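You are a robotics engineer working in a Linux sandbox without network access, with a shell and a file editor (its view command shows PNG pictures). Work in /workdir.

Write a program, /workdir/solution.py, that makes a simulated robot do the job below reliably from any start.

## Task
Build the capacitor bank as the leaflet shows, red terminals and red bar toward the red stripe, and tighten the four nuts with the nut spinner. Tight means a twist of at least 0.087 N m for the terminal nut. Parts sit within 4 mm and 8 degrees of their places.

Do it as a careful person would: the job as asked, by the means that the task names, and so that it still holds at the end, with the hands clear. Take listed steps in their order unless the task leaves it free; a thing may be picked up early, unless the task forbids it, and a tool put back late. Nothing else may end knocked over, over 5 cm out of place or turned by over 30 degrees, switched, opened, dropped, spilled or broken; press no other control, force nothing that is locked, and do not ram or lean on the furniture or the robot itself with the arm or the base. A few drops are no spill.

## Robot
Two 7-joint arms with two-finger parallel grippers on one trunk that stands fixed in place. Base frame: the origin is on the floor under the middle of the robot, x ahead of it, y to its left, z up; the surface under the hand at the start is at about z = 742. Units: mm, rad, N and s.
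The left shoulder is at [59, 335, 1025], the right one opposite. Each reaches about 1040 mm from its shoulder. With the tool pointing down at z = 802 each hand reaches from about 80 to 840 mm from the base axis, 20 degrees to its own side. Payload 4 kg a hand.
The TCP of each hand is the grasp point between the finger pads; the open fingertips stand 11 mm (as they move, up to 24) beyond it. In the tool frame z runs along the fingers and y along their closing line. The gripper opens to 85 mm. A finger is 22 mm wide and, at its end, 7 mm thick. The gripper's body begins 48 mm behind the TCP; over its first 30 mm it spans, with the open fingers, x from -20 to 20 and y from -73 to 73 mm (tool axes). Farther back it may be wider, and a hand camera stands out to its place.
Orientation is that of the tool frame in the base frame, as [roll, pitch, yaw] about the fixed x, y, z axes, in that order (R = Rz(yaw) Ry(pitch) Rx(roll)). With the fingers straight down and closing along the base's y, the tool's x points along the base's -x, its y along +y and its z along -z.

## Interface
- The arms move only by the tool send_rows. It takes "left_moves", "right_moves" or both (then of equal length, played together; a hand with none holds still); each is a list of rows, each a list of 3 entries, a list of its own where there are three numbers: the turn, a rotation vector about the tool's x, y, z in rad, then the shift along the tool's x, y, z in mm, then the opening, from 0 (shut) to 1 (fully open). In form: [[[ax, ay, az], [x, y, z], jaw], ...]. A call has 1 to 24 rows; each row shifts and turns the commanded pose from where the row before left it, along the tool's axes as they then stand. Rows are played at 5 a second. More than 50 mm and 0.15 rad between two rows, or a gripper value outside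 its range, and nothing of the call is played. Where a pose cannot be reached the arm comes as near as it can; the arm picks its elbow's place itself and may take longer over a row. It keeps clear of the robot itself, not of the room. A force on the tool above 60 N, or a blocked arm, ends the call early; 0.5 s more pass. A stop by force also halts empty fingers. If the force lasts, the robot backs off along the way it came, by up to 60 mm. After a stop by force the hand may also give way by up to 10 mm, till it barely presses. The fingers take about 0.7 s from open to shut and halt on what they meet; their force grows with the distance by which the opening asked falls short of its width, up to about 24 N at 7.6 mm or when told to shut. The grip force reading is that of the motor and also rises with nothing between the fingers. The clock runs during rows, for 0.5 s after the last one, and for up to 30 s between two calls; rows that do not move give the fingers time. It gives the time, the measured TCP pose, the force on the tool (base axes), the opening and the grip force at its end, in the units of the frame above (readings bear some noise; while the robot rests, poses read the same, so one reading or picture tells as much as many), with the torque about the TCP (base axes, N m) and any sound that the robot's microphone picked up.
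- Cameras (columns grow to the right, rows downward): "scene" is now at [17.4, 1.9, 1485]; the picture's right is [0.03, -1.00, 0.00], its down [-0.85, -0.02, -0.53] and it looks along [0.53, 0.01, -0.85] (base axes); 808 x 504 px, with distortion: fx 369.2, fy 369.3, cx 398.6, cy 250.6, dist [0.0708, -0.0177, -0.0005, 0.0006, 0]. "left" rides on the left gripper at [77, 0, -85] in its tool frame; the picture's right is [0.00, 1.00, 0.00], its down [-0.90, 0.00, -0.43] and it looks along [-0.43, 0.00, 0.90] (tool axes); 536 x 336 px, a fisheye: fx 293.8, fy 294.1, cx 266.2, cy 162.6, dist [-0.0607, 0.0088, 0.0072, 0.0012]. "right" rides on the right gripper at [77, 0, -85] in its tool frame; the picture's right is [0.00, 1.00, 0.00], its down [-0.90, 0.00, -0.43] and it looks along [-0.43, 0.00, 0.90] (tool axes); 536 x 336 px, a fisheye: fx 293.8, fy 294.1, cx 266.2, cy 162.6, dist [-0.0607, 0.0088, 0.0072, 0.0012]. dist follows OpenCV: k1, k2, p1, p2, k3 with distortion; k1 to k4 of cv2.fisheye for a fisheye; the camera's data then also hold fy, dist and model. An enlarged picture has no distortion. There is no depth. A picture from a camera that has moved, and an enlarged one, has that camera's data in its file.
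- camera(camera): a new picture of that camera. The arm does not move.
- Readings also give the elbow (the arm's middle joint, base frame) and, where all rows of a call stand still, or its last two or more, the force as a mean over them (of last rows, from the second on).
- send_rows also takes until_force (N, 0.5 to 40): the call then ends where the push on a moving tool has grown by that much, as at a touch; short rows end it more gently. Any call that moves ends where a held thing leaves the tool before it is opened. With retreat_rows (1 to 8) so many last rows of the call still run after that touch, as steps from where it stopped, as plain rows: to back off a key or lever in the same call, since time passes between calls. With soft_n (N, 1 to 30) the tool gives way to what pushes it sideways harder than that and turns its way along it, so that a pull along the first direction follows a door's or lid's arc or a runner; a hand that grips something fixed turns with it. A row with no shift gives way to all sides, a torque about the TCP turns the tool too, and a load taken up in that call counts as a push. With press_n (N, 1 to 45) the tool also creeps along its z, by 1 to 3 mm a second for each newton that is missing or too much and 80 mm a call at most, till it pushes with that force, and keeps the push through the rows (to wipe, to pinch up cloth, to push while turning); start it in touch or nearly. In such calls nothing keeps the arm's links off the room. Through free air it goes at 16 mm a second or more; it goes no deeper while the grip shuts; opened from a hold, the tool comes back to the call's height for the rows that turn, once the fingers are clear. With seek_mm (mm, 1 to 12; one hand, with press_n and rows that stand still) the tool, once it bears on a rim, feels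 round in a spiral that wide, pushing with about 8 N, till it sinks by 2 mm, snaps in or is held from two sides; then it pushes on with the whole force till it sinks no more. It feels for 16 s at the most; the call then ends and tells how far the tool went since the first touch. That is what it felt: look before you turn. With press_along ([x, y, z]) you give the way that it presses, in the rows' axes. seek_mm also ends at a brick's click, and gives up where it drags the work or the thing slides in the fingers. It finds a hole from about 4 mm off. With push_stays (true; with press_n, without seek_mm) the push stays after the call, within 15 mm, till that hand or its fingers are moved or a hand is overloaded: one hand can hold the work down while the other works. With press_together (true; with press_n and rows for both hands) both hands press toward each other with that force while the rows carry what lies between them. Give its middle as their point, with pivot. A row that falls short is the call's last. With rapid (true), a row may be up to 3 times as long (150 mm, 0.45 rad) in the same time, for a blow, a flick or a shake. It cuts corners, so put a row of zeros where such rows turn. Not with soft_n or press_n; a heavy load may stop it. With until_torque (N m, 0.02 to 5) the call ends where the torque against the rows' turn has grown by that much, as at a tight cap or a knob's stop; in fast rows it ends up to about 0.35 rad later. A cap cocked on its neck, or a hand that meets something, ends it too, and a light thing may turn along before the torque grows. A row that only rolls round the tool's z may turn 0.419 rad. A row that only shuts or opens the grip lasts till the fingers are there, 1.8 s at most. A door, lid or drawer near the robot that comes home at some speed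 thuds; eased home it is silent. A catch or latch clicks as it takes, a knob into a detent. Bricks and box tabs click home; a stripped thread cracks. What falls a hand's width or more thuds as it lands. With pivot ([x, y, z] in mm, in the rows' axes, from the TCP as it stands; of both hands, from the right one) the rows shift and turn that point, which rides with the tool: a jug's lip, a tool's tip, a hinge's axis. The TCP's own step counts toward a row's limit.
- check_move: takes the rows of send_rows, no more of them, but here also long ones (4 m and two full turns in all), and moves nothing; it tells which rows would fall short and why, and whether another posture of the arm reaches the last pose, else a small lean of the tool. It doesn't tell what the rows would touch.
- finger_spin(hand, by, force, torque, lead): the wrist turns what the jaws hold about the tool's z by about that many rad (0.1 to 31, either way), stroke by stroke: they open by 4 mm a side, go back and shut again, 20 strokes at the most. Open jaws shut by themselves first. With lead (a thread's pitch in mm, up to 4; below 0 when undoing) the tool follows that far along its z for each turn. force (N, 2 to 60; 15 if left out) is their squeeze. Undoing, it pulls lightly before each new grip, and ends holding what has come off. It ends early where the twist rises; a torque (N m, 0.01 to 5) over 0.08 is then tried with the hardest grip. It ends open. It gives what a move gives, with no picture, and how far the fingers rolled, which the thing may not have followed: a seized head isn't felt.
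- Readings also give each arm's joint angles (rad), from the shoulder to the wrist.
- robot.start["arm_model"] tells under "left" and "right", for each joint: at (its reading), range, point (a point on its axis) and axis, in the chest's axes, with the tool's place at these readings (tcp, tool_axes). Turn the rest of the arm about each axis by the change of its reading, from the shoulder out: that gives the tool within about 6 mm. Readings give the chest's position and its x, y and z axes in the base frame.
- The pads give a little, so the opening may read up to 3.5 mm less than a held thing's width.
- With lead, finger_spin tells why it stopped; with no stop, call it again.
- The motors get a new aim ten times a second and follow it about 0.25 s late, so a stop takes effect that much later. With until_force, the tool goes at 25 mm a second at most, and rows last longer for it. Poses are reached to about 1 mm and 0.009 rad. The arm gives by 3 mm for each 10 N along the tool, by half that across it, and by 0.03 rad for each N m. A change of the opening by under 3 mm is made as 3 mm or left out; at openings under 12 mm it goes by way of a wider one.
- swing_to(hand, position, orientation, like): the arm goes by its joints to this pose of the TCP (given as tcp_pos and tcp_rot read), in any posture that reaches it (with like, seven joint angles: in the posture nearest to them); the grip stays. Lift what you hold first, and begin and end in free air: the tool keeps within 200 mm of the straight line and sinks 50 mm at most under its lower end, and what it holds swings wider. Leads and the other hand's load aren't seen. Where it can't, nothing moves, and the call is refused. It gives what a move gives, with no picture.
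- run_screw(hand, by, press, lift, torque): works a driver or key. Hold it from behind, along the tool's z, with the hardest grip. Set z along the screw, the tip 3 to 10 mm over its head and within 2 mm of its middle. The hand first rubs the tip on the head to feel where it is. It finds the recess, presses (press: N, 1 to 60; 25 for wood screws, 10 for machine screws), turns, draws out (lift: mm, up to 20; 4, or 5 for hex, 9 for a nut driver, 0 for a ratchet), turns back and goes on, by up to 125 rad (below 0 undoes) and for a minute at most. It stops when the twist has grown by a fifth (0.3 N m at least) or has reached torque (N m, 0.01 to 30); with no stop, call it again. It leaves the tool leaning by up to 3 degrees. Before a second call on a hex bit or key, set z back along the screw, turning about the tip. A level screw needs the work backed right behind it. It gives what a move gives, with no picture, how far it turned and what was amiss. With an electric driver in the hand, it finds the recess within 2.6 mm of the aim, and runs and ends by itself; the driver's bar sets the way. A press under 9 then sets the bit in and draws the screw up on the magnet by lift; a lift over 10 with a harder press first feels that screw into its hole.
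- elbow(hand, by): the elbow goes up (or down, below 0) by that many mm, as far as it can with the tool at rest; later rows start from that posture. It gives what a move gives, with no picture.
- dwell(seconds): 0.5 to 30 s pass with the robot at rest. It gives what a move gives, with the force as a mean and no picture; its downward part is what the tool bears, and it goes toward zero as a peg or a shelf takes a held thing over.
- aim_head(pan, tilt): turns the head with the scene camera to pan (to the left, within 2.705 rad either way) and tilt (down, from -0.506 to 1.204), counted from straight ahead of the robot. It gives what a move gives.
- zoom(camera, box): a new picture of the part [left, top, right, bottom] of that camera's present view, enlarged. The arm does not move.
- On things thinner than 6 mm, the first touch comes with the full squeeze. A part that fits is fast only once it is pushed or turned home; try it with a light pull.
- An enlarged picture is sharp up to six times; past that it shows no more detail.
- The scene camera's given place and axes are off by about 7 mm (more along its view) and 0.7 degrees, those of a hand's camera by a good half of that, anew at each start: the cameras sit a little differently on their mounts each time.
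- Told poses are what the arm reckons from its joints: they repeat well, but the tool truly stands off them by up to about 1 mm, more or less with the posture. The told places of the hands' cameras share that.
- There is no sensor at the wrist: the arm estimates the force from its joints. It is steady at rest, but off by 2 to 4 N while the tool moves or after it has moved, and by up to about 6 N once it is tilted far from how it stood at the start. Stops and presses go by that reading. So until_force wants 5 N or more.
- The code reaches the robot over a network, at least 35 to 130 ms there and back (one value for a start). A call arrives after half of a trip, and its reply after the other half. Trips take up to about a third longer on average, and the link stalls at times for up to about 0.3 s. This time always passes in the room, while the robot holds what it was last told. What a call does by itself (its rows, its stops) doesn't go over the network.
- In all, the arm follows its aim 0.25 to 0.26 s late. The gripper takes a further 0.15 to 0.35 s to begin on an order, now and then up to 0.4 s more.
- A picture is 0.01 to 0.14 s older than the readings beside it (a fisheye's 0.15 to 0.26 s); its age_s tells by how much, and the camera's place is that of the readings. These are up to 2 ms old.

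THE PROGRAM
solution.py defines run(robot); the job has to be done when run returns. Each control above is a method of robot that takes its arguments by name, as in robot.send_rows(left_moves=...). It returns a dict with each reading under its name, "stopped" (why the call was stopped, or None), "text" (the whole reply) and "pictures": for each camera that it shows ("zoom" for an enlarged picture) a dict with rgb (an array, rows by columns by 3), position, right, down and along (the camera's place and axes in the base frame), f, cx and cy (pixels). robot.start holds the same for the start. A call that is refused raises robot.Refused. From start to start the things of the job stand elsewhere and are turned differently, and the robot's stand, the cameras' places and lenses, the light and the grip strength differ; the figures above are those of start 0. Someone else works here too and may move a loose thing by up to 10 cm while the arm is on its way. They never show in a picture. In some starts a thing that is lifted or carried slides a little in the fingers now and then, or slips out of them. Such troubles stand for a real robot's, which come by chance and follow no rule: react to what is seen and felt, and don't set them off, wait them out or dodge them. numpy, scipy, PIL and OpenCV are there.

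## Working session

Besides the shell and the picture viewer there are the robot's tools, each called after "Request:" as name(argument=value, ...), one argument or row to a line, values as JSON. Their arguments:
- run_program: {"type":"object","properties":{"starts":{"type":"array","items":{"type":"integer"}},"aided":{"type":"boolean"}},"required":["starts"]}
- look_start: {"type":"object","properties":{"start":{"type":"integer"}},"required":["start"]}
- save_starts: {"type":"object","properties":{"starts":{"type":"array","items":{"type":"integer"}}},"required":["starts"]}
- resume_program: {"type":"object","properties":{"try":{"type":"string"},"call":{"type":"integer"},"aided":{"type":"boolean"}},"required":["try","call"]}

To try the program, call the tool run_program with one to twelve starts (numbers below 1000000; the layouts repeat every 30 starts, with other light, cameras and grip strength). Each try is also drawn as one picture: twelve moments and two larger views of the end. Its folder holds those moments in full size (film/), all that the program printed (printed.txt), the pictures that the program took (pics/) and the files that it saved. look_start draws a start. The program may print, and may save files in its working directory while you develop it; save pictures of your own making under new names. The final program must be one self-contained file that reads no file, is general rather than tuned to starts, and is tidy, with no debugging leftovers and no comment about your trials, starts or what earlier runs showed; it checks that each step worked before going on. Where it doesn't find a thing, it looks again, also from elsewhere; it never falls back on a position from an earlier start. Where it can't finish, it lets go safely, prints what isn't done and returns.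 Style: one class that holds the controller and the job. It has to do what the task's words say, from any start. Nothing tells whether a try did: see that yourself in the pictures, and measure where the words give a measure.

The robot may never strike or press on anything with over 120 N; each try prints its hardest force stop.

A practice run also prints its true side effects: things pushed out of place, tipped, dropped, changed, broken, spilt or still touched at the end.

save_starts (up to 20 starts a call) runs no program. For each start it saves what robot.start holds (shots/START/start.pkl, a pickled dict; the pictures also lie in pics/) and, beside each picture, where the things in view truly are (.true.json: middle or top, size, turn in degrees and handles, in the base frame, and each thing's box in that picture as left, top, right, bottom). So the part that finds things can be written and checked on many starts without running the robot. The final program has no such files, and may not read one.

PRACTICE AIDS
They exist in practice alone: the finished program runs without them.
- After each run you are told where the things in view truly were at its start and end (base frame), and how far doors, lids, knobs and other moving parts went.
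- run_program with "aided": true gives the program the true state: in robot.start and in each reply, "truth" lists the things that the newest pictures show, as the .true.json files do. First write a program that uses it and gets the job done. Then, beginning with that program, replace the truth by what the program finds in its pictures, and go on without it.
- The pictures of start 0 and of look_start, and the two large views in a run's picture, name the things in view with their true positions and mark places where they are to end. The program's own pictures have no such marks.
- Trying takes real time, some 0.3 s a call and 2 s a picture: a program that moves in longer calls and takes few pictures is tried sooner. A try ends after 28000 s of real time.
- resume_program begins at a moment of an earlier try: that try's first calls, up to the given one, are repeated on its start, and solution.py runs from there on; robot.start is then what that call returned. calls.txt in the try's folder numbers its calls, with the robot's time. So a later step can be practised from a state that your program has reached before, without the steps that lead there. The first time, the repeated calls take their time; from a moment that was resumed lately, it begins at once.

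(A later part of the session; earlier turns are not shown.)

Request:
run_program(
  starts=[30,31,33,37,38,39,40,43],
  aided=true,
)

```text
start 30: the program ran to its end; ended at 547 s after 350 calls; force stops 0; side effects: kb minus on the floor; picture: runs/019_start30/film.png
truly, at the start (base frame, mm): capacitor clamp plate middle [458.0, 44.0, 756.0], turned -27.0 degrees; brown stud capacitor middle [624.0, 276.0, 790.0], turned 128.0 degrees; brown stud capacitor middle [430.0, -85.0, 790.0], turned 20.0 degrees; cream insulating barrier middle [557.0, -91.0, 753.0], turned -140.0 degrees; red bus bar middle [663.0, 118.0, 755.0], turned 105.0 degrees; blue bus bar middle [368.0, 235.0, 755.0], turned -158.0 degrees; terminal nut middle [579.0, 133.0, 760.0], turned -90.0 degrees; terminal nut middle [579.0, 91.0, 760.0], turned -90.0 degrees; terminal nut middle [579.0, 49.0, 760.0], turned -90.0 degrees; terminal nut middle [579.0, 7.0, 760.0], turned -90.0 degrees; nut spinner middle [492.0, -218.0, 757.0], turned 10.0 degrees; wooden peg holder middle [579.0, 70.0, 752.0], turned -90.0 degrees; yellow test lead middle [445.0, -373.0, 744.0]; tested charger middle [682.0, -400.0, 786.0], turned -90.0 degrees; green test lead middle [335.0, -373.0, 744.0]; capacitor bank leaflet middle [806.0, 117.0, 874.0], turned -86.0 degrees
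truly, at the end (base frame, mm): capacitor clamp plate middle [458.0, 44.0, 756.0], turned -27.0 degrees; brown stud capacitor middle [272.0, -135.0, 766.0], turned -88.0 degrees; brown stud capacitor middle [294.0, -191.0, 766.0], turned 92.0 degrees; cream insulating barrier middle [480.0, -115.0, 753.0], turned -138.0 degrees; red bus bar middle [663.0, 118.0, 755.0], turned 105.0 degrees; blue bus bar middle [308.0, 56.0, 13.0], turned -145.0 degrees; terminal nut middle [603.0, 103.0, 744.0], turned -120.0 degrees; terminal nut middle [569.0, 124.0, 752.0], turned -61.0 degrees; terminal nut middle [580.0, 49.0, 760.0], turned -89.0 degrees; terminal nut middle [579.0, 7.0, 760.0], turned -90.0 degrees; green banana plug middle [358.0, -522.0, 748.0], turned -90.0 degrees; yellow banana plug middle [422.0, -522.0, 748.0], turned -90.0 degrees; green banana plug middle [312.0, -522.0, 748.0], turned -90.0 degrees; yellow banana plug middle [468.0, -522.0, 748.0], turned -90.0 degrees; green test lead middle [335.0, -373.0, 744.0]
] grip left 0 -> 50.00 F [0.6, 1.1, -0.2] w 50.0
   [264] fit capacitor q=0.90 (429.0 -86.8 800.2 | -0.2 0.3 17.0) d=(-0.2 0.2 -1.0 | -0.1 0.5 -3.2)
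[264 t394 r603] check_hold left -> True (-0.2 -0.2 75.8 | 179.9 -0.5 3.2)
[264 t394 r603] pick left capacitor 1 (0.0 0.0 74.8 | 180.0 0.0 0.0) -> True
[268 t403 r621] grip left 85 -> 84.70 F [2.3, -1.0, 0.8] w 84.7
LANDED tilted_capacitor1 capacitor 1 [ 362. -109.] {'centre': [293.0, -174.0, 766.0], 'size': [50.0, 50.0, 96.0], 'yaw': -90.0, 'foot_top_z': [738.0, 795.0]}
   [284] fit capacitor q=0.90 (624.1 276.1 741.0 | 0.0 0.0 128.0) d=(-0.3 1.2 0.0 | 0.0 0.0 4.0)
[284 t434 r665] sight left capacitor 2 [620. 286. 742.] -> True
[284 t434 r665] plan capacitor 2 -> [1, left, (0.0 0.0 74.8 | 180.0 0.0 0.0), 0]
   [289] fit capacitor q=0.96 (624.2 275.9 741.0 | 0.0 0.0 128.7) d=(-0.2 0.1 0.0 | 0.0 0.0 0.7)
[292 t444 r681] lower left (624.2 275.9 815.9 | 180.0 0.0 128.7) -> -0.06 F [0.6, -0.6, 0.3] w 69.9
[294 t447 r685] grip left 0 -> 50.00 F [1.1, -0.3, 1.0] w 50.0
   [297] fit capacitor q=0.86 (624.7 275.4 801.6 | -0.2 0.1 129.0) d=(-0.1 0.2 0.3 | 0.0 -0.2 0.3)
[297 t449 r691] check_hold left -> True (-0.1 -0.2 74.5 | -180.0 0.2 -0.3)
[297 t449 r691] pick left capacitor 2 (0.0 0.0 74.8 | 180.0 0.0 0.0) -> True
[299 t452 r695] grip left 54 -> 54.00 F [0.4, -0.9, 0.7] w 54.0
LANDED natural_capacitor2 capacitor 2 [625. 276.] {'centre': [624.0, 276.0, 790.0], 'size': [50.0, 50.0, 96.0], 'yaw': 128.0, 'foot_top_z': [742.0, 838.0]}
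   [315] fit capacitor q=0.94 (624.6 275.7 741.0 | 0.0 0.0 128.1) d=(0.8 -0.2 0.0 | 0.0 0.0 -7.9)
[315 t483 r738] sight left capacitor 2 [624. 276. 742.] -> True
[315 t483 r739] plan capacitor 2 -> [1, left, (0.0 0.0 74.8 | 180.0 0.0 0.0), 0]
   [320] fit capacitor q=0.97 (624.6 275.5 741.0 | 0.0 0.0 128.7) d=(-0.1 0.1 0.0 | 0.0 0.0 0.6)
[325 t499 r762] lower left (624.6 275.5 815.9 | 180.0 0.0 128.7) -> -0.66 F [0.0, 0.5, 0.5] w 69.9
[327 t502 r766] grip left 0 -> 50.00 F [-0.5, -0.4, 1.6] w 50.0
   [330] fit capacitor q=0.86 (623.4 275.6 800.9 | 0.2 0.2 128.5) d=(0.6 0.3 -0.8 | -0.1 -0.1 -0.2)
[330 t504 r772] check_hold left -> True (0.6 -0.3 75.6 | 179.9 0.1 0.2)
[330 t504 r772] pick left capacitor 2 (0.0 0.0 74.8 | 180.0 0.0 0.0) -> True
[334 t519 r797] grip left 85 -> 85.10 F [1.9, 0.1, -0.8] w 85.1
LANDED tilted_capacitor2 capacitor 2 [ 363. -112.] {'centre': [272.0, -135.0, 766.0], 'size': [50.0, 50.0, 96.0], 'yaw': -88.0, 'foot_top_z': [731.0, 802.0]}
[350 t546 r838] survey -> None

start 31: the program ran to its end; ended at 543 s after 355 calls; force stops 0; side effects: none; picture: runs/019_start31/film.png
truly, at the start (base frame, mm): capacitor clamp plate middle [405.0, 76.0, 756.0], turned -100.0 degrees; brown stud capacitor middle [432.0, 217.0, 790.0], turned 10.0 degrees; brown stud capacitor middle [265.0, 259.0, 790.0], turned 57.0 degrees; cream insulating barrier middle [484.0, 313.0, 753.0], turned -86.0 degrees; red bus bar middle [277.0, 156.0, 755.0], turned 65.0 degrees; blue bus bar middle [324.0, -80.0, 755.0], turned 133.0 degrees; terminal nut middle [551.0, 65.0, 760.0], turned -84.0 degrees; terminal nut middle [556.0, 23.0, 760.0], turned -84.0 degrees; terminal nut middle [560.0, -18.0, 760.0], turned -84.0 degrees; terminal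 nut middle [565.0, -60.0, 760.0], turned -84.0 degrees; wooden peg holder middle [558.0, 3.0, 752.0], turned -84.0 degrees; nut spinner middle [495.0, -202.0, 757.0], turned -7.0 degrees; capacitor bank leaflet middle [744.0, 23.0, 874.0], turned -86.0 degrees; tested charger middle [632.0, -400.0, 786.0], turned -90.0 degrees; yellow test lead middle [395.0, -373.0, 744.0]
truly, at the end (base frame, mm): capacitor clamp plate middle [404.0, 75.0, 756.0], turned -100.0 degrees; brown stud capacitor middle [341.0, 179.0, 766.0], turned 147.0 degrees; brown stud capacitor middle [358.0, 327.0, 766.0], turned -81.0 degrees; cream insulating barrier middle [468.0, -108.0, 753.0], turned -39.0 degrees; red bus bar middle [278.0, 156.0, 755.0], turned 65.0 degrees; blue bus bar middle [403.0, -127.0, 749.0], turned 85.0 degrees; terminal nut middle [547.0, 57.0, 755.0], turned -94.0 degrees; terminal nut middle [570.0, 15.0, 752.0], turned -166.0 degrees; terminal nut middle [535.0, -3.0, 744.0], turned 49.0 degrees; terminal nut middle [565.0, -60.0, 760.0], turned -84.0 degrees; yellow banana plug middle [372.0, -522.0, 748.0], turned -91.0 degrees; yellow banana plug middle [417.0, -522.0, 748.0], turned -90.0 degrees; green banana plug middle [307.0, -522.0, 748.0], turned -90.0 degrees; yellow test lead middle [395.0, -373.0, 744.0]; green banana plug middle [262.0, -522.0, 748.0], turned -91.0 degrees
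5
[269 t409 r613] grip left 0 -> 2.50 F [-0.3, 3.4, 1.6] w 2.5
   [272] fit blue bar q=0.91 (329.9 -75.4 769.9 | -0.0 -0.2 127.9) d=(0.4 -0.5 0.5 | -0.0 -0.0 0.1)
[272 t411 r619] check_hold left -> True (-0.4 4.7 39.2 | 180.0 0.0 179.9)
[272 t411 r619] pick left blue bar (0.0 -5.2 39.8 | 180.0 0.0 180.0) -> True
[276 t422 r642] grip left 42.50 -> 42.80 F [1.0, 3.1, 0.9] w 42.8
LANDED tilted_bluebar blue bar [ 335. -126.] {'centre': [403.0, -127.0, 749.0], 'size': [82.0, 14.0, 27.0], 'yaw': 85.0, 'foot_top_z': [742.0, 756.0]}
   [292] fit capacitor q=0.89 (265.5 258.9 741.6 | 0.0 0.0 57.5) d=(0.2 -0.5 0.0 | 0.0 0.0 1.5)
[292 t446 r678] sight left capacitor 1 [264. 250. 742.] -> True
[292 t446 r678] plan capacitor 1 -> [0.13, left, (0.0 0.0 74.8 | 180.0 0.0 0.0), 0]
   [297] fit capacitor q=0.93 (265.1 258.6 741.6 | 0.0 0.0 57.9) d=(-0.5 0.2 0.0 | 0.0 0.0 0.4)
[299 t460 r698] lower left (265.1 258.6 816.4 | 180.0 0.0 57.9) -> 0.28 F [0.8, 2.7, 3.5] w 70.6
[301 t463 r702] grip left 0 -> 50.00 F [0.4, 1.9, 2.3] w 50.0
   [304] fit capacitor q=0.85 (263.9 258.9 801.8 | -0.0 -0.0 57.7) d=(-0.0 0.8 -0.3 | -0.1 -0.0 -0.4)
[304 t466 r708] check_hold left -> True (-0.0 -0.8 75.2 | 179.9 0.0 0.4)
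[304 t466 r708] pick left capacitor 1 (0.0 0.0 74.8 | 180.0 0.0 0.0) -> True
[306 t468 r713] grip left 54 -> 54.40 F [0.1, 3.1, 0.7] w 54.4
LANDED natural_capacitor1 capacitor 1 [293. 248.] {'centre': [368.0, 263.0, 766.0], 'size': [50.0, 50.0, 96.0], 'yaw': 102.0, 'foot_top_z': [731.0, 802.0]}
   [322] fit capacitor q=0.90 (431.6 217.8 741.6 | 0.0 0.0 10.9) d=(-1.4 0.8 0.0 | 0.0 0.0 10.9)
[322 t492 r748] sight left capacitor 2 [428. 208. 742.] -> True
[322 t492 r748] plan capacitor 2 -> [1, left, (0.0 0.0 74.8 | 180.0 0.0 0.0), 0]
   [327] fit capacitor q=0.85 (431.5 217.6 741.6 | 0.0 0.0 10.6) d=(-0.1 -0.2 0.0 | 0.0 0.0 -0.3)
[329 t504 r765] lower left (431.5 217.6 816.4 | 180.0 0.0 10.6) -> 0.38 F [0.6, 3.7, 3.8] w 70.6
[334 t509 r771] grip left 0 -> 50.00 F [0.4, 2.5, 1.9] w 50.0
   [337] fit capacitor q=0.84 (431.8 218.5 800.8 | 0.1 -0.1 9.7) d=(-0.1 0.6 -0.9 | -0.0 0.0 -0.9)
[337 t512 r777] check_hold left -> True (-0.1 -0.6 75.8 | 180.0 -0.0 0.9)
[337 t512 r777] pick left capacitor 2 (0.0 0.0 74.8 | 180.0 0.0 0.0) -> True
[339 t514 r781] grip left 54 -> 54.00 F [0.6, 3.3, 0.9] w 54.0
LANDED natural_capacitor2 capacitor 2 [431. 218.] {'centre': [341.0, 179.0, 766.0], 'size': [50.0, 50.0, 96.0], 'yaw': 147.0, 'foot_top_z': [738.0, 795.0]}
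[355 t543 r824] survey -> None

start 33: the program ran to its end; ended at 670 s after 395 calls; force stops 0; side effects: none; picture: runs/019_start33/film.png
truly, at the start (base frame, mm): capacitor clamp plate middle [543.0, 170.0, 756.0], turned 159.0 degrees; brown stud capacitor middle [338.0, -101.0, 790.0], turned -147.0 degrees; brown stud capacitor middle [367.0, 200.0, 790.0], turned -5.0 degrees; cream insulating barrier middle [578.0, -192.0, 753.0], turned 168.0 degrees; red bus bar middle [436.0, -162.0, 755.0], turned 81.0 degrees; blue bus bar middle [336.0, -18.0, 755.0], turned -165.0 degrees; terminal nut middle [452.0, 45.0, 760.0], turned -75.0 degrees; terminal nut middle [463.0, 5.0, 760.0], turned -75.0 degrees; terminal nut middle [474.0, -36.0, 760.0], turned -75.0 degrees; terminal nut middle [485.0, -76.0, 760.0], turned -75.0 degrees; nut spinner middle [389.0, -275.0, 757.0], turned 4.0 degrees; wooden peg holder middle [468.0, -16.0, 752.0], turned -75.0 degrees; capacitor bank leaflet middle [794.0, 10.0, 874.0], turned -95.0 degrees; yellow test lead middle [445.0, -473.0, 744.0]; tested charger middle [682.0, -500.0, 786.0], turned -90.0 degrees; green test lead middle [335.0, -473.0, 744.0]
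truly, at the end (base frame, mm): capacitor clamp plate middle [543.0, 170.0, 756.0], turned 159.0 degrees; brown stud capacitor middle [257.0, -225.0, 766.0], turned -112.0 degrees; brown stud capacitor middle [410.0, 2.0, 766.0], turned 75.0 degrees; cream insulating barrier middle [578.0, -192.0, 753.0], turned 168.0 degrees; red bus bar middle [358.0, 110.0, 755.0], turned -58.0 degrees; blue bus bar middle [-12.0, -216.0, 53.0], turned -148.0 degrees; terminal nut middle [480.0, 36.0, 752.0], turned 167.0 degrees; terminal nut middle [485.0, -22.0, 755.0], turned -153.0 degrees; terminal nut middle [489.0, -30.0, 760.0], turned -89.0 degrees; terminal nut middle [499.0, -72.0, 760.0], turned -78.0 degrees; green test lead middle [335.0, -473.0, 744.0]; yellow test lead middle [445.0, -473.0, 744.0]
ft 0 -> 49.90 F [0.2, 0.2, -1.1] w 49.9
   [313] fit capacitor q=0.88 (340.1 -100.6 801.5 | -0.0 0.2 -146.2) d=(0.4 0.4 -0.1 | 0.0 -0.1 0.1)
[313 t507 r841] check_hold left -> True (0.4 -0.4 74.9 | -180.0 0.1 -0.1)
[313 t507 r841] pick left capacitor 1 (0.0 0.0 74.8 | 180.0 0.0 0.0) -> True
[317 t523 r872] grip left 85 -> 85.30 F [-2.5, 1.8, -1.5] w 85.3
LANDED tilted_capacitor1 capacitor 1 [ 361. -192.] {'centre': [278.0, -178.0, 766.0], 'size': [50.0, 50.0, 96.0], 'yaw': -100.0, 'foot_top_z': [738.0, 795.0]}
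   [333] fit capacitor q=0.92 (366.6 199.1 741.3 | 0.0 0.0 -4.5) d=(-0.4 0.1 0.0 | 0.0 0.0 7.5)
[333 t559 r931] sight left capacitor 2 [360. 190. 742.] -> True
[333 t559 r931] plan capacitor 2 -> [1, left, (0.0 0.0 74.8 | 180.0 0.0 0.0), 0]
   [338] fit capacitor q=0.88 (365.6 200.0 741.3 | 0.0 0.0 -4.0) d=(-1.1 0.7 0.0 | 0.0 0.0 0.5)
[340 t574 r953] lower left (365.6 200.0 816.1 | 180.0 0.0 -4.0) -> 0.47 F [-1.3, -0.2, -0.6] w 70.5
[342 t577 r958] grip left 0 -> 49.90 F [-1.7, -0.1, -0.6] w 49.9
   [345] fit capacitor q=0.92 (365.9 201.5 801.9 | 0.2 -0.0 -4.1) d=(0.4 0.7 0.1 | -0.1 -0.0 -0.2)
[345 t579 r964] check_hold left -> True (0.4 -0.7 74.7 | 179.9 0.0 0.2)
[345 t579 r964] pick left capacitor 2 (0.0 0.0 74.8 | 180.0 0.0 0.0) -> True
[347 t582 r967] grip left 54 -> 54.30 F [-1.9, 0.0, -2.2] w 54.3
LANDED natural_capacitor2 capacitor 2 [366. 201.] {'centre': [367.0, 200.0, 790.0], 'size': [50.0, 50.0, 96.0], 'yaw': -6.0, 'foot_top_z': [742.0, 838.0]}
   [363] fit capacitor q=0.94 (366.8 200.3 741.3 | 0.0 0.0 -4.9) d=(-1.0 -1.0 0.0 | 0.0 0.0 7.1)
[363 t602 r1000] sight left capacitor 2 [367. 200. 742.] -> True
[363 t602 r1000] plan capacitor 2 -> [1, left, (0.0 0.0 74.8 | 180.0 0.0 0.0), 0]
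   [368] fit capacitor q=0.89 (366.2 200.8 741.3 | 0.0 0.0 -4.7) d=(-0.6 0.5 0.0 | 0.0 0.0 0.2)
[370 t614 r1016] lower left (366.2 200.8 816.1 | 180.0 0.0 -4.7) -> 0.47 F [-1.6, 0.6, -0.6] w 70.5
[372 t617 r1021] grip left 0 -> 49.90 F [-2.1, 0.0, -0.5] w 49.9
   [375] fit capacitor q=0.90 (366.7 201.0 801.8 | -0.2 -0.3 -4.4) d=(0.2 0.4 0.7 | 0.1 -0.1 0.5)
[375 t620 r1026] check_hold left -> True (0.2 -0.4 74.1 | -179.9 0.1 -0.5)
[375 t620 r1026] pick left capacitor 2 (0.0 0.0 74.8 | 180.0 0.0 0.0) -> True
[379 t632 r1050] grip left 85 -> 85.30 F [-2.7, -0.1, -2.9] w 85.3
LANDED tilted_capacitor2 capacitor 2 [ 354. -184.] {'centre': [257.0, -225.0, 766.0], 'size': [50.0, 50.0, 96.0], 'yaw': -112.0, 'foot_top_z': [733.0, 800.0]}
[395 t670 r1111] survey -> None

start 37: the program ran to its end; ended at 555 s after 365 calls; force stops 0; side effects: none; picture: runs/019_start37/film.png
truly, at the start (base frame, mm): capacitor clamp plate middle [369.0, 132.0, 756.0], turned -5.0 degrees; brown stud capacitor middle [429.0, -34.0, 790.0], turned 99.0 degrees; brown stud capacitor middle [560.0, 133.0, 790.0], turned -15.0 degrees; cream insulating barrier middle [553.0, -172.0, 753.0], turned -51.0 degrees; red bus bar middle [407.0, -160.0, 755.0], turned -65.0 degrees; blue bus bar middle [334.0, -137.0, 755.0], turned 76.0 degrees; terminal nut middle [634.0, -73.0, 760.0], turned -64.0 degrees; nut spinner middle [516.0, -293.0, 757.0], turned -2.0 degrees; wooden peg holder middle [606.0, -16.0, 752.0], turned -64.0 degrees; capacitor bank leaflet middle [797.0, -76.0, 874.0], turned -86.0 degrees
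truly, at the end (base frame, mm): capacitor clamp plate middle [369.0, 132.0, 756.0], turned -5.0 degrees; brown stud capacitor middle [281.0, -193.0, 766.0], turned -115.0 degrees; brown stud capacitor middle [282.0, -339.0, 766.0], turned 75.0 degrees; cream insulating barrier middle [570.0, -125.0, 751.0], turned -37.0 degrees; red bus bar middle [392.0, -174.0, 749.0], turned -67.0 degrees; blue bus bar middle [572.0, -192.0, 749.0], turned 105.0 degrees; terminal nut middle [507.0, 13.0, 744.0], turned 68.0 degrees; terminal nut middle [607.0, 12.0, 755.0], turned 32.0 degrees; terminal nut middle [625.0, -37.0, 752.0], turned -100.0 degrees; terminal nut middle [634.0, -73.0, 760.0], turned -64.0 degrees; green test lead middle [335.0, -473.0, 744.0]; yellow test lead middle [445.0, -473.0, 744.0]
t406 r609] grip left 0 -> 50.00 F [1.4, 1.0, 0.0] w 50.0
   [282] fit capacitor q=0.88 (429.8 -36.4 800.6 | 0.0 0.4 98.8) d=(0.7 -0.4 -0.3 | 0.0 0.2 -0.5)
[282 t408 r615] check_hold left -> True (0.7 0.4 75.2 | -180.0 -0.2 0.5)
[282 t408 r615] pick left capacitor 1 (0.0 0.0 74.8 | 180.0 0.0 0.0) -> True
[286 t425 r645] grip left 85 -> 85.20 F [1.9, 3.5, 1.7] w 85.2
LANDED tilted_capacitor1 capacitor 1 [ 354. -233.] {'centre': [282.0, -194.0, 766.0], 'size': [50.0, 50.0, 96.0], 'yaw': -116.0, 'foot_top_z': [738.0, 795.0]}
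   [302] fit capacitor q=0.89 (560.6 132.2 740.5 | 0.0 0.0 -14.9) d=(-0.0 -0.9 0.0 | 0.0 0.0 9.1)
[302 t456 r689] sight left capacitor 2 [562. 138. 742.] -> True
[302 t456 r689] plan capacitor 2 -> [1, left, (0.0 0.0 74.8 | 180.0 0.0 0.0), 0]
   [307] fit capacitor q=0.97 (560.6 132.2 740.5 | 0.0 0.0 -14.3) d=(-0.0 0.0 0.0 | 0.0 0.0 0.6)
[310 t466 r704] lower left (560.6 132.2 815.3 | 180.0 0.0 -14.3) -> 0.38 F [1.3, 0.1, 1.2] w 70.0
[312 t469 r709] grip left 0 -> 50.00 F [1.5, 0.8, 0.4] w 50.0
   [315] fit capacitor q=0.91 (561.2 131.7 801.1 | 0.1 0.1 -14.2) d=(0.7 0.0 0.9 | 0.1 0.1 0.2)
[315 t471 r715] check_hold left -> True (0.7 -0.0 73.9 | -179.9 -0.1 -0.2)
[315 t471 r715] pick left capacitor 2 (0.0 0.0 74.8 | 180.0 0.0 0.0) -> True
[317 t474 r719] grip left 54 -> 54.00 F [1.3, 0.0, -0.6] w 54.0
LANDED natural_capacitor2 capacitor 2 [561. 132.] {'centre': [561.0, 133.0, 790.0], 'size': [50.0, 50.0, 96.0], 'yaw': -16.0, 'foot_top_z': [742.0, 838.0]}
   [333] fit capacitor q=0.90 (561.2 132.0 740.5 | 0.0 0.0 -15.5) d=(-0.8 -0.3 0.0 | 0.0 0.0 8.5)
[333 t493 r749] sight left capacitor 2 [561. 133. 742.] -> True
[333 t493 r749] plan capacitor 2 -> [1, left, (0.0 0.0 74.8 | 180.0 0.0 0.0), 0]
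   [338] fit capacitor q=0.97 (560.9 131.9 740.5 | 0.0 0.0 -14.5) d=(-0.2 -0.2 0.0 | 0.0 0.0 1.0)
[340 t503 r764] lower left (560.9 131.9 815.3 | 180.0 0.0 -14.5) -> 0.18 F [2.3, -0.2, 1.8] w 70.0
[342 t506 r768] grip left 0 -> 50.00 F [2.3, 1.3, 1.8] w 50.0
   [345] fit capacitor q=0.91 (561.4 131.5 800.8 | 0.2 -0.1 -14.7) d=(0.2 -0.1 -0.4 | 0.1 0.2 -0.2)
[345 t508 r774] check_hold left -> True (0.2 0.1 75.2 | -179.9 -0.2 0.2)
[345 t508 r774] pick left capacitor 2 (0.0 0.0 74.8 | 180.0 0.0 0.0) -> True
[349 t520 r794] grip left 85 -> 85.20 F [2.3, 1.7, 0.5] w 85.2
LANDED tilted_capacitor2 capacitor 2 [ 343. -245.] {'centre': [281.0, -193.0, 766.0], 'size': [50.0, 50.0, 96.0], 'yaw': -115.0, 'foot_top_z': [738.0, 795.0]}
[365 t555 r847] survey -> None

start 38: the program ran to its end; ended at 596 s after 392 calls; force stops 0; side effects: none; picture: runs/019_start38/film.png
truly, at the start (base frame, mm): capacitor clamp plate middle [314.0, -8.0, 756.0], turned 23.0 degrees; brown stud capacitor middle [312.0, 232.0, 790.0], turned -40.0 degrees; brown stud capacitor middle [453.0, 26.0, 790.0], turned 89.0 degrees; cream insulating barrier middle [467.0, -140.0, 753.0], turned -104.0 degrees; red bus bar middle [435.0, 180.0, 755.0], turned 145.0 degrees; blue bus bar middle [587.0, -49.0, 755.0], turned 125.0 degrees; terminal nut middle [525.0, 181.0, 760.0], turned -52.0 degrees; terminal nut middle [550.0, 148.0, 760.0], turned -52.0 degrees; terminal nut middle [576.0, 115.0, 760.0], turned -52.0 degrees; terminal nut middle [602.0, 81.0, 760.0], turned -52.0 degrees; nut spinner middle [427.0, -228.0, 756.0], turned -3.0 degrees; wooden peg holder middle [563.0, 131.0, 752.0], turned -52.0 degrees; capacitor bank leaflet middle [763.0, -25.0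, 874.0], turned -90.0 degrees; yellow test lead middle [395.0, -373.0, 744.0]
truly, at the end (base frame, mm): capacitor clamp plate middle [314.0, -8.0, 756.0], turned 23.0 degrees; brown stud capacitor middle [311.0, 230.0, 790.0], turned -42.0 degrees; brown stud capacitor middle [282.0, 145.0, 766.0], turned -69.0 degrees; cream insulating barrier middle [457.0, -138.0, 753.0], turned -96.0 degrees; red bus bar middle [509.0, 186.0, 763.0], turned -67.0 degrees; blue bus bar middle [500.0, -106.0, 744.0], turned 162.0 degrees; terminal nut middle [575.0, 186.0, 744.0], turned -116.0 degrees; terminal nut middle [556.0, 136.0, 752.0], turned 111.0 degrees; terminal nut middle [561.0, 123.0, 752.0], turned 140.0 degrees; terminal nut middle [602.0, 81.0, 760.0], turned -52.0 degrees; yellow banana plug middle [372.0, -522.0, 748.0], turned -91.0 degrees; yellow banana plug middle [417.0, -522.0, 748.0], turned -90.0 degrees; green banana plug middle [307.0, -522.0, 748.0], turned -90.0 degrees; yellow test lead middle [395.0, -373.0, 744.0]; green banana plug middle [262.0, -522.0, 748.0], turned -91.0 degrees
.0 -39.3) d=(0.3 0.0 0.0 | 0.0 0.0 0.5)
[321 t472 r764] lower left (312.6 232.1 816.9 | 180.0 0.0 -39.3) -> -1.09 F [1.1, 0.0, 1.4] w 70.4
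[324 t476 r770] grip left 0 -> 49.90 F [2.3, 0.8, 0.3] w 49.9
   [325] send_rows {} => ['stopped in row 4 (left hand): the held thing left the tool; the commanded pose is now the measured one']
Trouble the left hand did not arrive (stopped in row 4 (left hand): the held thing left the tool; the commanded pose is now the measured one)
[326 t480 r776] grip left 85 -> 85.10 F [0.7, -0.6, -0.1] w 85.1
   [330] fit capacitor q=0.92 (452.9 26.0 742.0 | 0.0 0.0 89.3) d=(1.0 -0.1 0.0 | 0.0 0.0 -10.7)
[330 t485 r785] sight left capacitor 2 [448.  26. 742.] -> True
[330 t485 r785] plan capacitor 2 -> [1, left, (0.0 0.0 74.8 | 180.0 0.0 0.0), 0]
   [335] fit capacitor q=0.97 (453.1 25.7 742.0 | 0.0 0.0 90.4) d=(-0.4 -0.3 0.0 | 0.0 0.0 1.1)
[337 t501 r807] lower left (453.1 25.7 816.9 | 180.0 0.0 90.4) -> -0.29 F [1.9, -0.9, -0.6] w 70.4
[339 t503 r811] grip left 0 -> 49.90 F [0.4, -0.5, -0.1] w 49.9
   [342] fit capacitor q=0.86 (453.2 26.4 802.0 | -0.0 -0.1 89.7) d=(0.7 0.0 -0.6 | 0.1 0.0 -0.4)
[342 t506 r817] check_hold left -> True (0.7 -0.0 75.5 | -179.9 -0.0 0.4)
[342 t506 r817] pick left capacitor 2 (0.0 0.0 74.8 | 180.0 0.0 0.0) -> True
[344 t508 r821] grip left 54 -> 54.40 F [0.6, 0.3, 0.3] w 54.4
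LANDED natural_capacitor2 capacitor 2 [453.  27.] {'centre': [453.0, 26.0, 790.0], 'size': [50.0, 50.0, 96.0], 'yaw': 89.0, 'foot_top_z': [742.0, 838.0]}
   [360] fit capacitor q=0.91 (453.2 25.9 742.0 | 0.0 0.0 89.3) d=(-1.2 0.5 0.0 | 0.0 0.0 13.3)
[360 t535 r859] sight left capacitor 2 [453.  26. 742.] -> True
[360 t535 r859] plan capacitor 2 -> [1, left, (0.0 0.0 74.8 | 180.0 0.0 0.0), 0]
   [365] fit capacitor q=0.95 (453.4 25.8 742.0 | 0.0 0.0 90.3) d=(-0.2 -0.2 0.0 | 0.0 0.0 1.0)
[367 t544 r873] lower left (453.4 25.8 816.9 | 180.0 0.0 90.3) -> 0.01 F [0.0, -0.5, 0.2] w 70.4
[369 t546 r876] grip left 0 -> 49.90 F [0.5, 0.4, 0.5] w 49.9
   [372] fit capacitor q=0.87 (453.2 26.3 802.3 | 0.2 -0.1 89.3) d=(0.5 -0.1 0.2 | -0.1 -0.0 -0.8)
[372 t549 r882] check_hold left -> True (0.5 0.1 74.7 | 179.9 0.0 0.8)
[372 t549 r882] pick left capacitor 2 (0.0 0.0 74.8 | 180.0 0.0 0.0) -> True
[376 t561 r906] grip left 85 -> 85.10 F [-2.3, 0.9, 0.2] w 85.1
LANDED tilted_capacitor2 capacitor 2 [361. 168.] {'centre': [311.0, 230.0, 790.0], 'size': [50.0, 50.0, 96.0], 'yaw': -42.0, 'foot_top_z': [742.0, 838.0]}
[392 t596 r954] survey -> None

start 39: the program ran to its end; ended at 687 s after 416 calls; force stops 0; side effects: kb can0 on the floor; kb minus on the floor; picture: runs/019_start39/film.png
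truly, at the start (base frame, mm): capacitor clamp plate middle [454.0, -51.0, 756.0], turned -92.0 degrees; brown stud capacitor middle [550.0, 109.0, 790.0], turned -114.0 degrees; brown stud capacitor middle [545.0, 210.0, 790.0], turned 54.0 degrees; cream insulating barrier middle [538.0, -216.0, 753.0], turned 121.0 degrees; red bus bar middle [445.0, -208.0, 755.0], turned -123.0 degrees; blue bus bar middle [346.0, -120.0, 755.0], turned -4.0 degrees; terminal nut middle [593.0, 40.0, 760.0], turned -86.0 degrees; nut spinner middle [422.0, -323.0, 756.0], turned -4.0 degrees; yellow test lead middle [445.0, -473.0, 744.0]; wooden peg holder middle [598.0, -23.0, 752.0], turned -86.0 degrees; green test lead middle [335.0, -473.0, 744.0]; tested charger middle [682.0, -500.0, 786.0], turned -90.0 degrees; capacitor bank leaflet middle [808.0, -116.0, 874.0], turned -88.0 degrees; yellow banana plug middle [468.0, -622.0, 748.0], turned -90.0 degrees; yellow banana plug middle [422.0, -622.0, 748.0], turned -90.0 degrees
truly, at the end (base frame, mm): capacitor clamp plate middle [454.0, -51.0, 756.0], turned -92.0 degrees; brown stud capacitor middle [192.0, -581.0, 25.0], turned 67.0 degrees; brown stud capacitor middle [361.0, -85.0, 766.0], turned 81.0 degrees; cream insulating barrier middle [538.0, -216.0, 753.0], turned 121.0 degrees; red bus bar middle [300.0, 55.0, 744.0], turned -2.0 degrees; blue bus bar middle [410.0, -243.0, 13.0], turned 4.0 degrees; terminal nut middle [538.0, -47.0, 744.0], turned -95.0 degrees; terminal nut middle [633.0, 48.0, 747.0], turned -57.0 degrees; terminal nut middle [600.0, -44.0, 760.0], turned -86.0 degrees; terminal nut middle [603.0, -86.0, 760.0], turned -86.0 degrees; green test lead middle [335.0, -473.0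, 744.0]; yellow test lead middle [445.0, -473.0, 744.0]
 left 0 -> 50.10 F [0.7, 0.0, -1.0] w 50.1
   [332] fit capacitor q=0.93 (552.2 109.2 801.3 | -0.2 -0.0 -113.0) d=(0.1 0.9 0.9 | 0.0 -0.0 -0.4)
[332 t519 r847] check_hold left -> True (0.1 -0.9 73.9 | -180.0 0.0 0.4)
[332 t519 r847] pick left capacitor 1 (0.0 0.0 74.8 | 180.0 0.0 0.0) -> True
[336 t533 r873] grip left 85 -> 85.20 F [0.1, -0.5, -0.1] w 85.2
LANDED tilted_capacitor1 capacitor 1 [ 317. -211.] {'centre': [291.0, -133.0, 766.0], 'size': [50.0, 50.0, 96.0], 'yaw': -161.0, 'foot_top_z': [738.0, 795.0]}
   [352] fit capacitor q=0.93 (545.4 210.3 740.6 | 0.0 0.0 55.3) d=(-0.3 -0.7 0.0 | 0.0 0.0 -0.7)
[352 t567 r920] sight left capacitor 2 [548. 220. 742.] -> True
[352 t567 r920] plan capacitor 2 -> [1, left, (0.0 0.0 74.8 | 180.0 0.0 0.0), 0]
   [357] fit capacitor q=0.95 (543.9 209.3 740.6 | 0.0 0.0 55.8) d=(-1.7 0.7 0.0 | 0.0 0.0 0.5)
[359 t581 r938] lower left (543.9 209.3 815.4 | 180.0 0.0 55.8) -> -0.71 F [1.4, 0.0, -1.1] w 69.9
[363 t586 r944] grip left 0 -> 50.10 F [-0.4, 0.5, -1.8] w 50.1
   [366] fit capacitor q=0.75 (543.6 209.8 801.6 | -0.1 -0.0 54.8) d=(-0.6 0.6 1.0 | -0.1 -0.0 -0.6)
[366 t588 r950] check_hold left -> True (-0.6 -0.6 73.8 | 179.9 0.0 0.6)
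[366 t588 r950] pick left capacitor 2 (0.0 0.0 74.8 | 180.0 0.0 0.0) -> True
[368 t591 r953] grip left 54 -> 54.00 F [1.5, -1.3, -1.0] w 54.0
LANDED natural_capacitor2 capacitor 2 [543. 209.] {'centre': [544.0, 210.0, 790.0], 'size': [50.0, 50.0, 96.0], 'yaw': 54.0, 'foot_top_z': [742.0, 838.0]}
   [384] fit capacitor q=0.92 (544.4 210.5 740.6 | 0.0 0.0 54.7) d=(-0.8 0.1 0.0 | 0.0 0.0 10.7)
[384 t612 r982] sight left capacitor 2 [544. 210. 742.] -> True
[384 t612 r982] plan capacitor 2 -> [1, left, (0.0 0.0 74.8 | 180.0 0.0 0.0), 0]
   [389] fit capacitor q=0.90 (543.0 209.0 740.6 | 0.0 0.0 55.4) d=(-2.0 0.2 0.0 | 0.0 0.0 0.7)
[391 t626 r1000] lower left (543.0 209.0 815.4 | 180.0 0.0 55.4) -> 0.09 F [-1.0, -0.3, 0.1] w 69.9
[393 t629 r1003] grip left 0 -> 50.10 F [-0.6, -0.6, -0.1] w 50.1
   [396] fit capacitor q=0.83 (543.1 209.1 801.3 | -0.4 -0.1 54.5) d=(0.3 0.5 0.9 | -0.1 0.1 -0.8)
[396 t631 r1008] check_hold left -> True (0.3 -0.5 73.9 | 179.9 -0.1 0.8)
[396 t631 r1008] pick left capacitor 2 (0.0 0.0 74.8 | 180.0 0.0 0.0) -> True
[400 t645 r1032] grip left 85 -> 85.20 F [0.9, -1.6, -1.3] w 85.2
LANDED tilted_capacitor2 capacitor 2 [ 355. -176.] {'centre': [361.0, -85.0, 766.0], 'size': [50.0, 50.0, 96.0], 'yaw': 81.0, 'foot_top_z': [738.0, 795.0]}
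[416 t686 r1089] survey -> None

start 40: the program ran to its end; ended at 541 s after 342 calls; force stops 0; side effects: kb plus on the floor; picture: runs/019_start40/film.png
truly, at the start (base frame, mm): capacitor clamp plate middle [439.0, -58.0, 756.0], turned 91.0 degrees; brown stud capacitor middle [508.0, 130.0, 790.0], turned 25.0 degrees; brown stud capacitor middle [341.0, -89.0, 790.0], turned -98.0 degrees; cream insulating barrier middle [618.0, -70.0, 753.0], turned -99.0 degrees; red bus bar middle [366.0, 221.0, 755.0], turned -98.0 degrees; blue bus bar middle [613.0, 74.0, 755.0], turned 122.0 degrees; terminal nut middle [550.0, 59.0, 760.0], turned -91.0 degrees; terminal nut middle [549.0, 17.0, 760.0], turned -91.0 degrees; terminal nut middle [549.0, -25.0, 760.0], turned -91.0 degrees; terminal nut middle [548.0, -67.0, 760.0], turned -91.0 degrees; nut spinner middle [501.0, -252.0, 757.0], turned 16.0 degrees; wooden peg holder middle [549.0, -4.0, 752.0], turned -91.0 degrees; capacitor bank leaflet middle [793.0, 95.0, 874.0], turned -97.0 degrees; yellow test lead middle [445.0, -423.0, 744.0]; tested charger middle [682.0, -450.0, 786.0], turned -90.0 degrees; green test lead middle [335.0, -423.0, 744.0]
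truly, at the end (base frame, mm): capacitor clamp plate middle [439.0, -58.0, 756.0], turned 91.0 degrees; brown stud capacitor middle [302.0, -178.0, 766.0], turned 177.0 degrees; brown stud capacitor middle [343.0, -89.0, 790.0], turned -100.0 degrees; cream insulating barrier middle [618.0, -70.0, 753.0], turned -99.0 degrees; red bus bar middle [40.0, -463.0, 13.0], turned 44.0 degrees; blue bus bar middle [311.0, 78.0, 744.0], turned -20.0 degrees; terminal nut middle [540.0, 53.0, 752.0], turned -29.0 degrees; terminal nut middle [477.0, 80.0, 744.0], turned -56.0 degrees; terminal nut middle [580.0, -32.0, 744.0], turned 176.0 degrees; terminal nut middle [548.0, -67.0, 760.0], turned -91.0 degrees; green test lead middle [335.0, -423.0, 744.0]; green banana plug middle [358.0, -572.0, 748.0], turned -90.0 degrees; yellow test lead middle [445.0, -423.0, 744.0]; yellow banana plug middle [422.0, -572.0, 748.0], turned -90.0 degrees; green banana plug middle [312.0, -572.0, 748.0], turned -90.0 degrees
0 | 0.0 0.0 1.7)
[269 t418 r695] lower left (340.9 -89.2 815.7 | -180.0 0.0 -96.3) -> -1.40 F [-1.4, -0.5, 0.0] w 70.5
[271 t421 r700] grip left 0 -> 50.00 F [-1.4, -0.1, -0.2] w 50.0
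   [272] send_rows {} => ['stopped in row 4 (left hand): the held thing left the tool; the commanded pose is now the measured one']
Trouble the left hand did not arrive (stopped in row 4 (left hand): the held thing left the tool; the commanded pose is now the measured one)
[273 t425 r706] grip left 85 -> 84.80 F [-1.1, 0.4, -1.2] w 84.8
   [277] fit capacitor q=0.94 (508.0 130.1 740.9 | 0.0 0.0 25.5) d=(1.4 0.5 0.0 | 0.0 0.0 -6.5)
[277 t430 r715] sight left capacitor 2 [490. 120. 742.] -> True
[277 t430 r715] plan capacitor 2 -> [1, left, (0.0 0.0 74.8 | 180.0 0.0 0.0), 0]
   [282] fit capacitor q=0.88 (507.6 129.5 740.9 | 0.0 0.0 26.7) d=(-0.6 -0.4 0.0 | 0.0 0.0 1.2)
[284 t444 r736] lower left (507.6 129.5 815.7 | 180.0 0.0 26.7) -> 0.20 F [-1.8, -0.1, 1.0] w 69.9
[286 t447 r741] grip left 0 -> 50.00 F [-2.4, -0.5, 1.0] w 50.0
   [289] fit capacitor q=0.76 (507.9 129.9 801.5 | -0.1 0.3 24.1) d=(0.4 -0.2 0.6 | -0.1 0.4 -2.7)
[289 t450 r748] check_hold left -> True (0.4 0.2 74.2 | 179.9 -0.4 2.7)
[289 t450 r748] pick left capacitor 2 (0.0 0.0 74.8 | 180.0 0.0 0.0) -> True
[291 t453 r752] grip left 54 -> 54.00 F [-1.9, 0.6, -1.3] w 54.0
LANDED natural_capacitor2 capacitor 2 [508. 130.] {'centre': [507.0, 128.0, 790.0], 'size': [50.0, 50.0, 96.0], 'yaw': 24.0, 'foot_top_z': [742.0, 838.0]}
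   [307] fit capacitor q=0.92 (507.6 127.8 740.9 | 0.0 0.0 24.8) d=(1.8 -0.3 0.0 | 0.0 0.0 -11.2)
[307 t475 r787] sight left capacitor 2 [507. 128. 742.] -> True
[307 t475 r787] plan capacitor 2 -> [1, left, (0.0 0.0 74.8 | 180.0 0.0 0.0), 0]
   [312] fit capacitor q=0.85 (507.2 127.8 740.9 | 0.0 0.0 25.6) d=(-0.4 0.1 0.0 | 0.0 0.0 0.8)
[315 t492 r811] lower left (507.2 127.8 815.7 | 180.0 0.0 25.6) -> 0.60 F [-1.0, -0.1, -0.1] w 69.9
[319 t497 r818] grip left 0 -> 50.00 F [-0.4, -0.3, -0.4] w 50.0
   [322] fit capacitor q=0.79 (508.1 128.0 802.2 | -0.2 0.4 23.2) d=(-0.4 -0.3 1.0 | -0.1 0.4 -2.8)
[322 t499 r825] check_hold left -> True (-0.4 0.3 73.8 | 179.9 -0.4 2.8)
[322 t499 r825] pick left capacitor 2 (0.0 0.0 74.8 | 180.0 0.0 0.0) -> True
[326 t514 r851] grip left 85 -> 85.30 F [-2.6, -1.0, 0.1] w 85.3
LANDED tilted_capacitor2 capacitor 2 [ 290. -261.] {'centre': [302.0, -178.0, 766.0], 'size': [50.0, 50.0, 96.0], 'yaw': 177.0, 'foot_top_z': [738.0, 795.0]}
[342 t541 r894] survey -> None

start 43: the program ran to its end; ended at 568 s after 366 calls; force stops 0; side effects: none; picture: runs/019_start43/film.png
truly, at the start (base frame, mm): capacitor clamp plate middle [434.0, 52.0, 756.0], turned -93.0 degrees; brown stud capacitor middle [418.0, 186.0, 790.0], turned 77.0 degrees; brown stud capacitor middle [463.0, -147.0, 790.0], turned -149.0 degrees; cream insulating barrier middle [293.0, 33.0, 753.0], turned 124.0 degrees; red bus bar middle [586.0, -70.0, 755.0], turned 146.0 degrees; blue bus bar middle [396.0, -147.0, 755.0], turned 79.0 degrees; terminal nut middle [539.0, 168.0, 760.0], turned -79.0 degrees; terminal nut middle [547.0, 127.0, 760.0], turned -79.0 degrees; terminal nut middle [555.0, 86.0, 760.0], turned -79.0 degrees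; terminal nut middle [563.0, 44.0, 760.0], turned -79.0 degrees; wooden peg holder middle [551.0, 106.0, 752.0], turned -79.0 degrees; nut spinner middle [506.0, -262.0, 757.0], turned 13.0 degrees; capacitor bank leaflet middle [756.0, 58.0, 874.0], turned -94.0 degrees; yellow test lead middle [395.0, -423.0, 744.0]; green test lead middle [285.0, -423.0, 744.0]
truly, at the end (base frame, mm): capacitor clamp plate middle [434.0, 52.0, 756.0], turned -93.0 degrees; brown stud capacitor middle [310.0, -176.0, 790.0], turned 35.0 degrees; brown stud capacitor middle [377.0, -191.0, 766.0], turned -36.0 degrees; cream insulating barrier middle [343.0, -25.0, 753.0], turned 124.0 degrees; red bus bar middle [266.0, -232.0, 744.0], turned 132.0 degrees; blue bus bar middle [410.0, -145.0, 755.0], turned 97.0 degrees; terminal nut middle [524.0, 166.0, 752.0], turned -83.0 degrees; terminal nut middle [535.0, 143.0, 752.0], turned 152.0 degrees; terminal nut middle [545.0, 113.0, 755.0], turned -72.0 degrees; terminal nut middle [563.0, 44.0, 760.0], turned -79.0 degrees; yellow test lead middle [395.0, -423.0, 744.0]; yellow banana plug middle [372.0, -572.0, 748.0], turned -91.0 degrees; yellow banana plug middle [417.0, -572.0, 748.0], turned -90.0 degrees; green test lead middle [285.0, -423.0, 744.0]; green banana plug middle [307.0, -572.0, 748.0], turned -90.0 degrees
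 grip left 0 -> 50.00 F [-2.0, 0.1, 2.1] w 50.0
   [281] fit capacitor q=0.85 (464.6 -148.0 801.3 | -0.2 0.2 -148.4) d=(0.5 0.6 -0.5 | -0.1 0.0 0.2)
[281 t419 r639] check_hold left -> True (0.5 -0.6 75.3 | 179.9 -0.0 -0.2)
[281 t419 r639] pick left capacitor 1 (0.0 0.0 74.8 | 180.0 0.0 0.0) -> True
[285 t430 r659] grip left 85 -> 84.70 F [-0.3, 0.0, -1.0] w 84.7
LANDED tilted_capacitor1 capacitor 1 [ 288. -263.] {'centre': [372.0, -192.0, 766.0], 'size': [50.0, 50.0, 96.0], 'yaw': -39.0, 'foot_top_z': [737.0, 796.0]}
   [301] fit capacitor q=0.90 (418.2 186.1 741.9 | 0.0 0.0 78.5) d=(-1.2 0.4 0.0 | 0.0 0.0 10.5)
[301 t456 r699] sight left capacitor 2 [412. 180. 742.] -> True
[301 t456 r699] plan capacitor 2 -> [1, left, (0.0 0.0 74.8 | 180.0 0.0 0.0), 0]
   [306] fit capacitor q=0.94 (418.3 186.2 741.9 | 0.0 0.0 77.8) d=(0.1 -0.1 0.0 | 0.0 0.0 -0.7)
[308 t466 r712] lower left (418.3 186.2 816.8 | 180.0 0.0 77.8) -> 0.05 F [-1.0, -0.7, 1.9] w 69.9
[311 t469 r717] grip left 0 -> 50.00 F [-1.2, -0.5, 1.0] w 50.0
   [314] fit capacitor q=0.83 (417.1 186.5 801.7 | -0.0 0.3 78.0) d=(-0.3 0.5 -0.7 | 0.1 0.2 0.1)
[314 t471 r723] check_hold left -> True (-0.3 -0.5 75.5 | -179.9 -0.2 -0.1)
[314 t471 r723] pick left capacitor 2 (0.0 0.0 74.8 | 180.0 0.0 0.0) -> True
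[316 t474 r727] grip left 54 -> 54.00 F [-1.4, 0.6, 0.5] w 54.0
LANDED natural_capacitor2 capacitor 2 [417. 187.] {'centre': [418.0, 187.0, 790.0], 'size': [50.0, 50.0, 96.0], 'yaw': 77.0, 'foot_top_z': [742.0, 838.0]}
   [332] fit capacitor q=0.87 (417.4 187.4 741.9 | 0.0 0.0 77.8) d=(-0.5 -0.5 0.0 | 0.0 0.0 1.8)
[332 t506 r775] sight left capacitor 2 [418. 187. 742.] -> True
[332 t506 r775] plan capacitor 2 -> [1, left, (0.0 0.0 74.8 | 180.0 0.0 0.0), 0]
   [337] fit capacitor q=0.94 (417.4 187.2 741.9 | 0.0 0.0 77.3) d=(-0.2 -0.1 0.0 | 0.0 0.0 -0.5)
[339 t516 r788] lower left (417.4 187.2 816.8 | -180.0 0.0 77.3) -> 0.15 F [-0.9, -0.5, 2.6] w 69.9
[343 t520 r793] grip left 0 -> 50.00 F [-0.9, -0.3, 1.6] w 50.0
   [346] fit capacitor q=0.85 (417.5 188.1 801.6 | -0.1 0.1 77.0) d=(0.1 0.1 -0.4 | 0.0 0.0 -0.3)
[346 t522 r799] check_hold left -> True (0.1 -0.1 75.3 | -180.0 -0.0 0.3)
[346 t522 r799] pick left capacitor 2 (0.0 0.0 74.8 | 180.0 0.0 0.0) -> True
[350 t540 r830] grip left 85 -> 84.70 F [-1.7, 0.9, 0.8] w 84.7
LANDED tilted_capacitor2 capacitor 2 [ 268. -256.] {'centre': [310.0, -176.0, 790.0], 'size': [50.0, 50.0, 96.0], 'yaw': 35.0, 'foot_top_z': [742.0, 838.0]}
[366 t568 r873] survey -> None
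```

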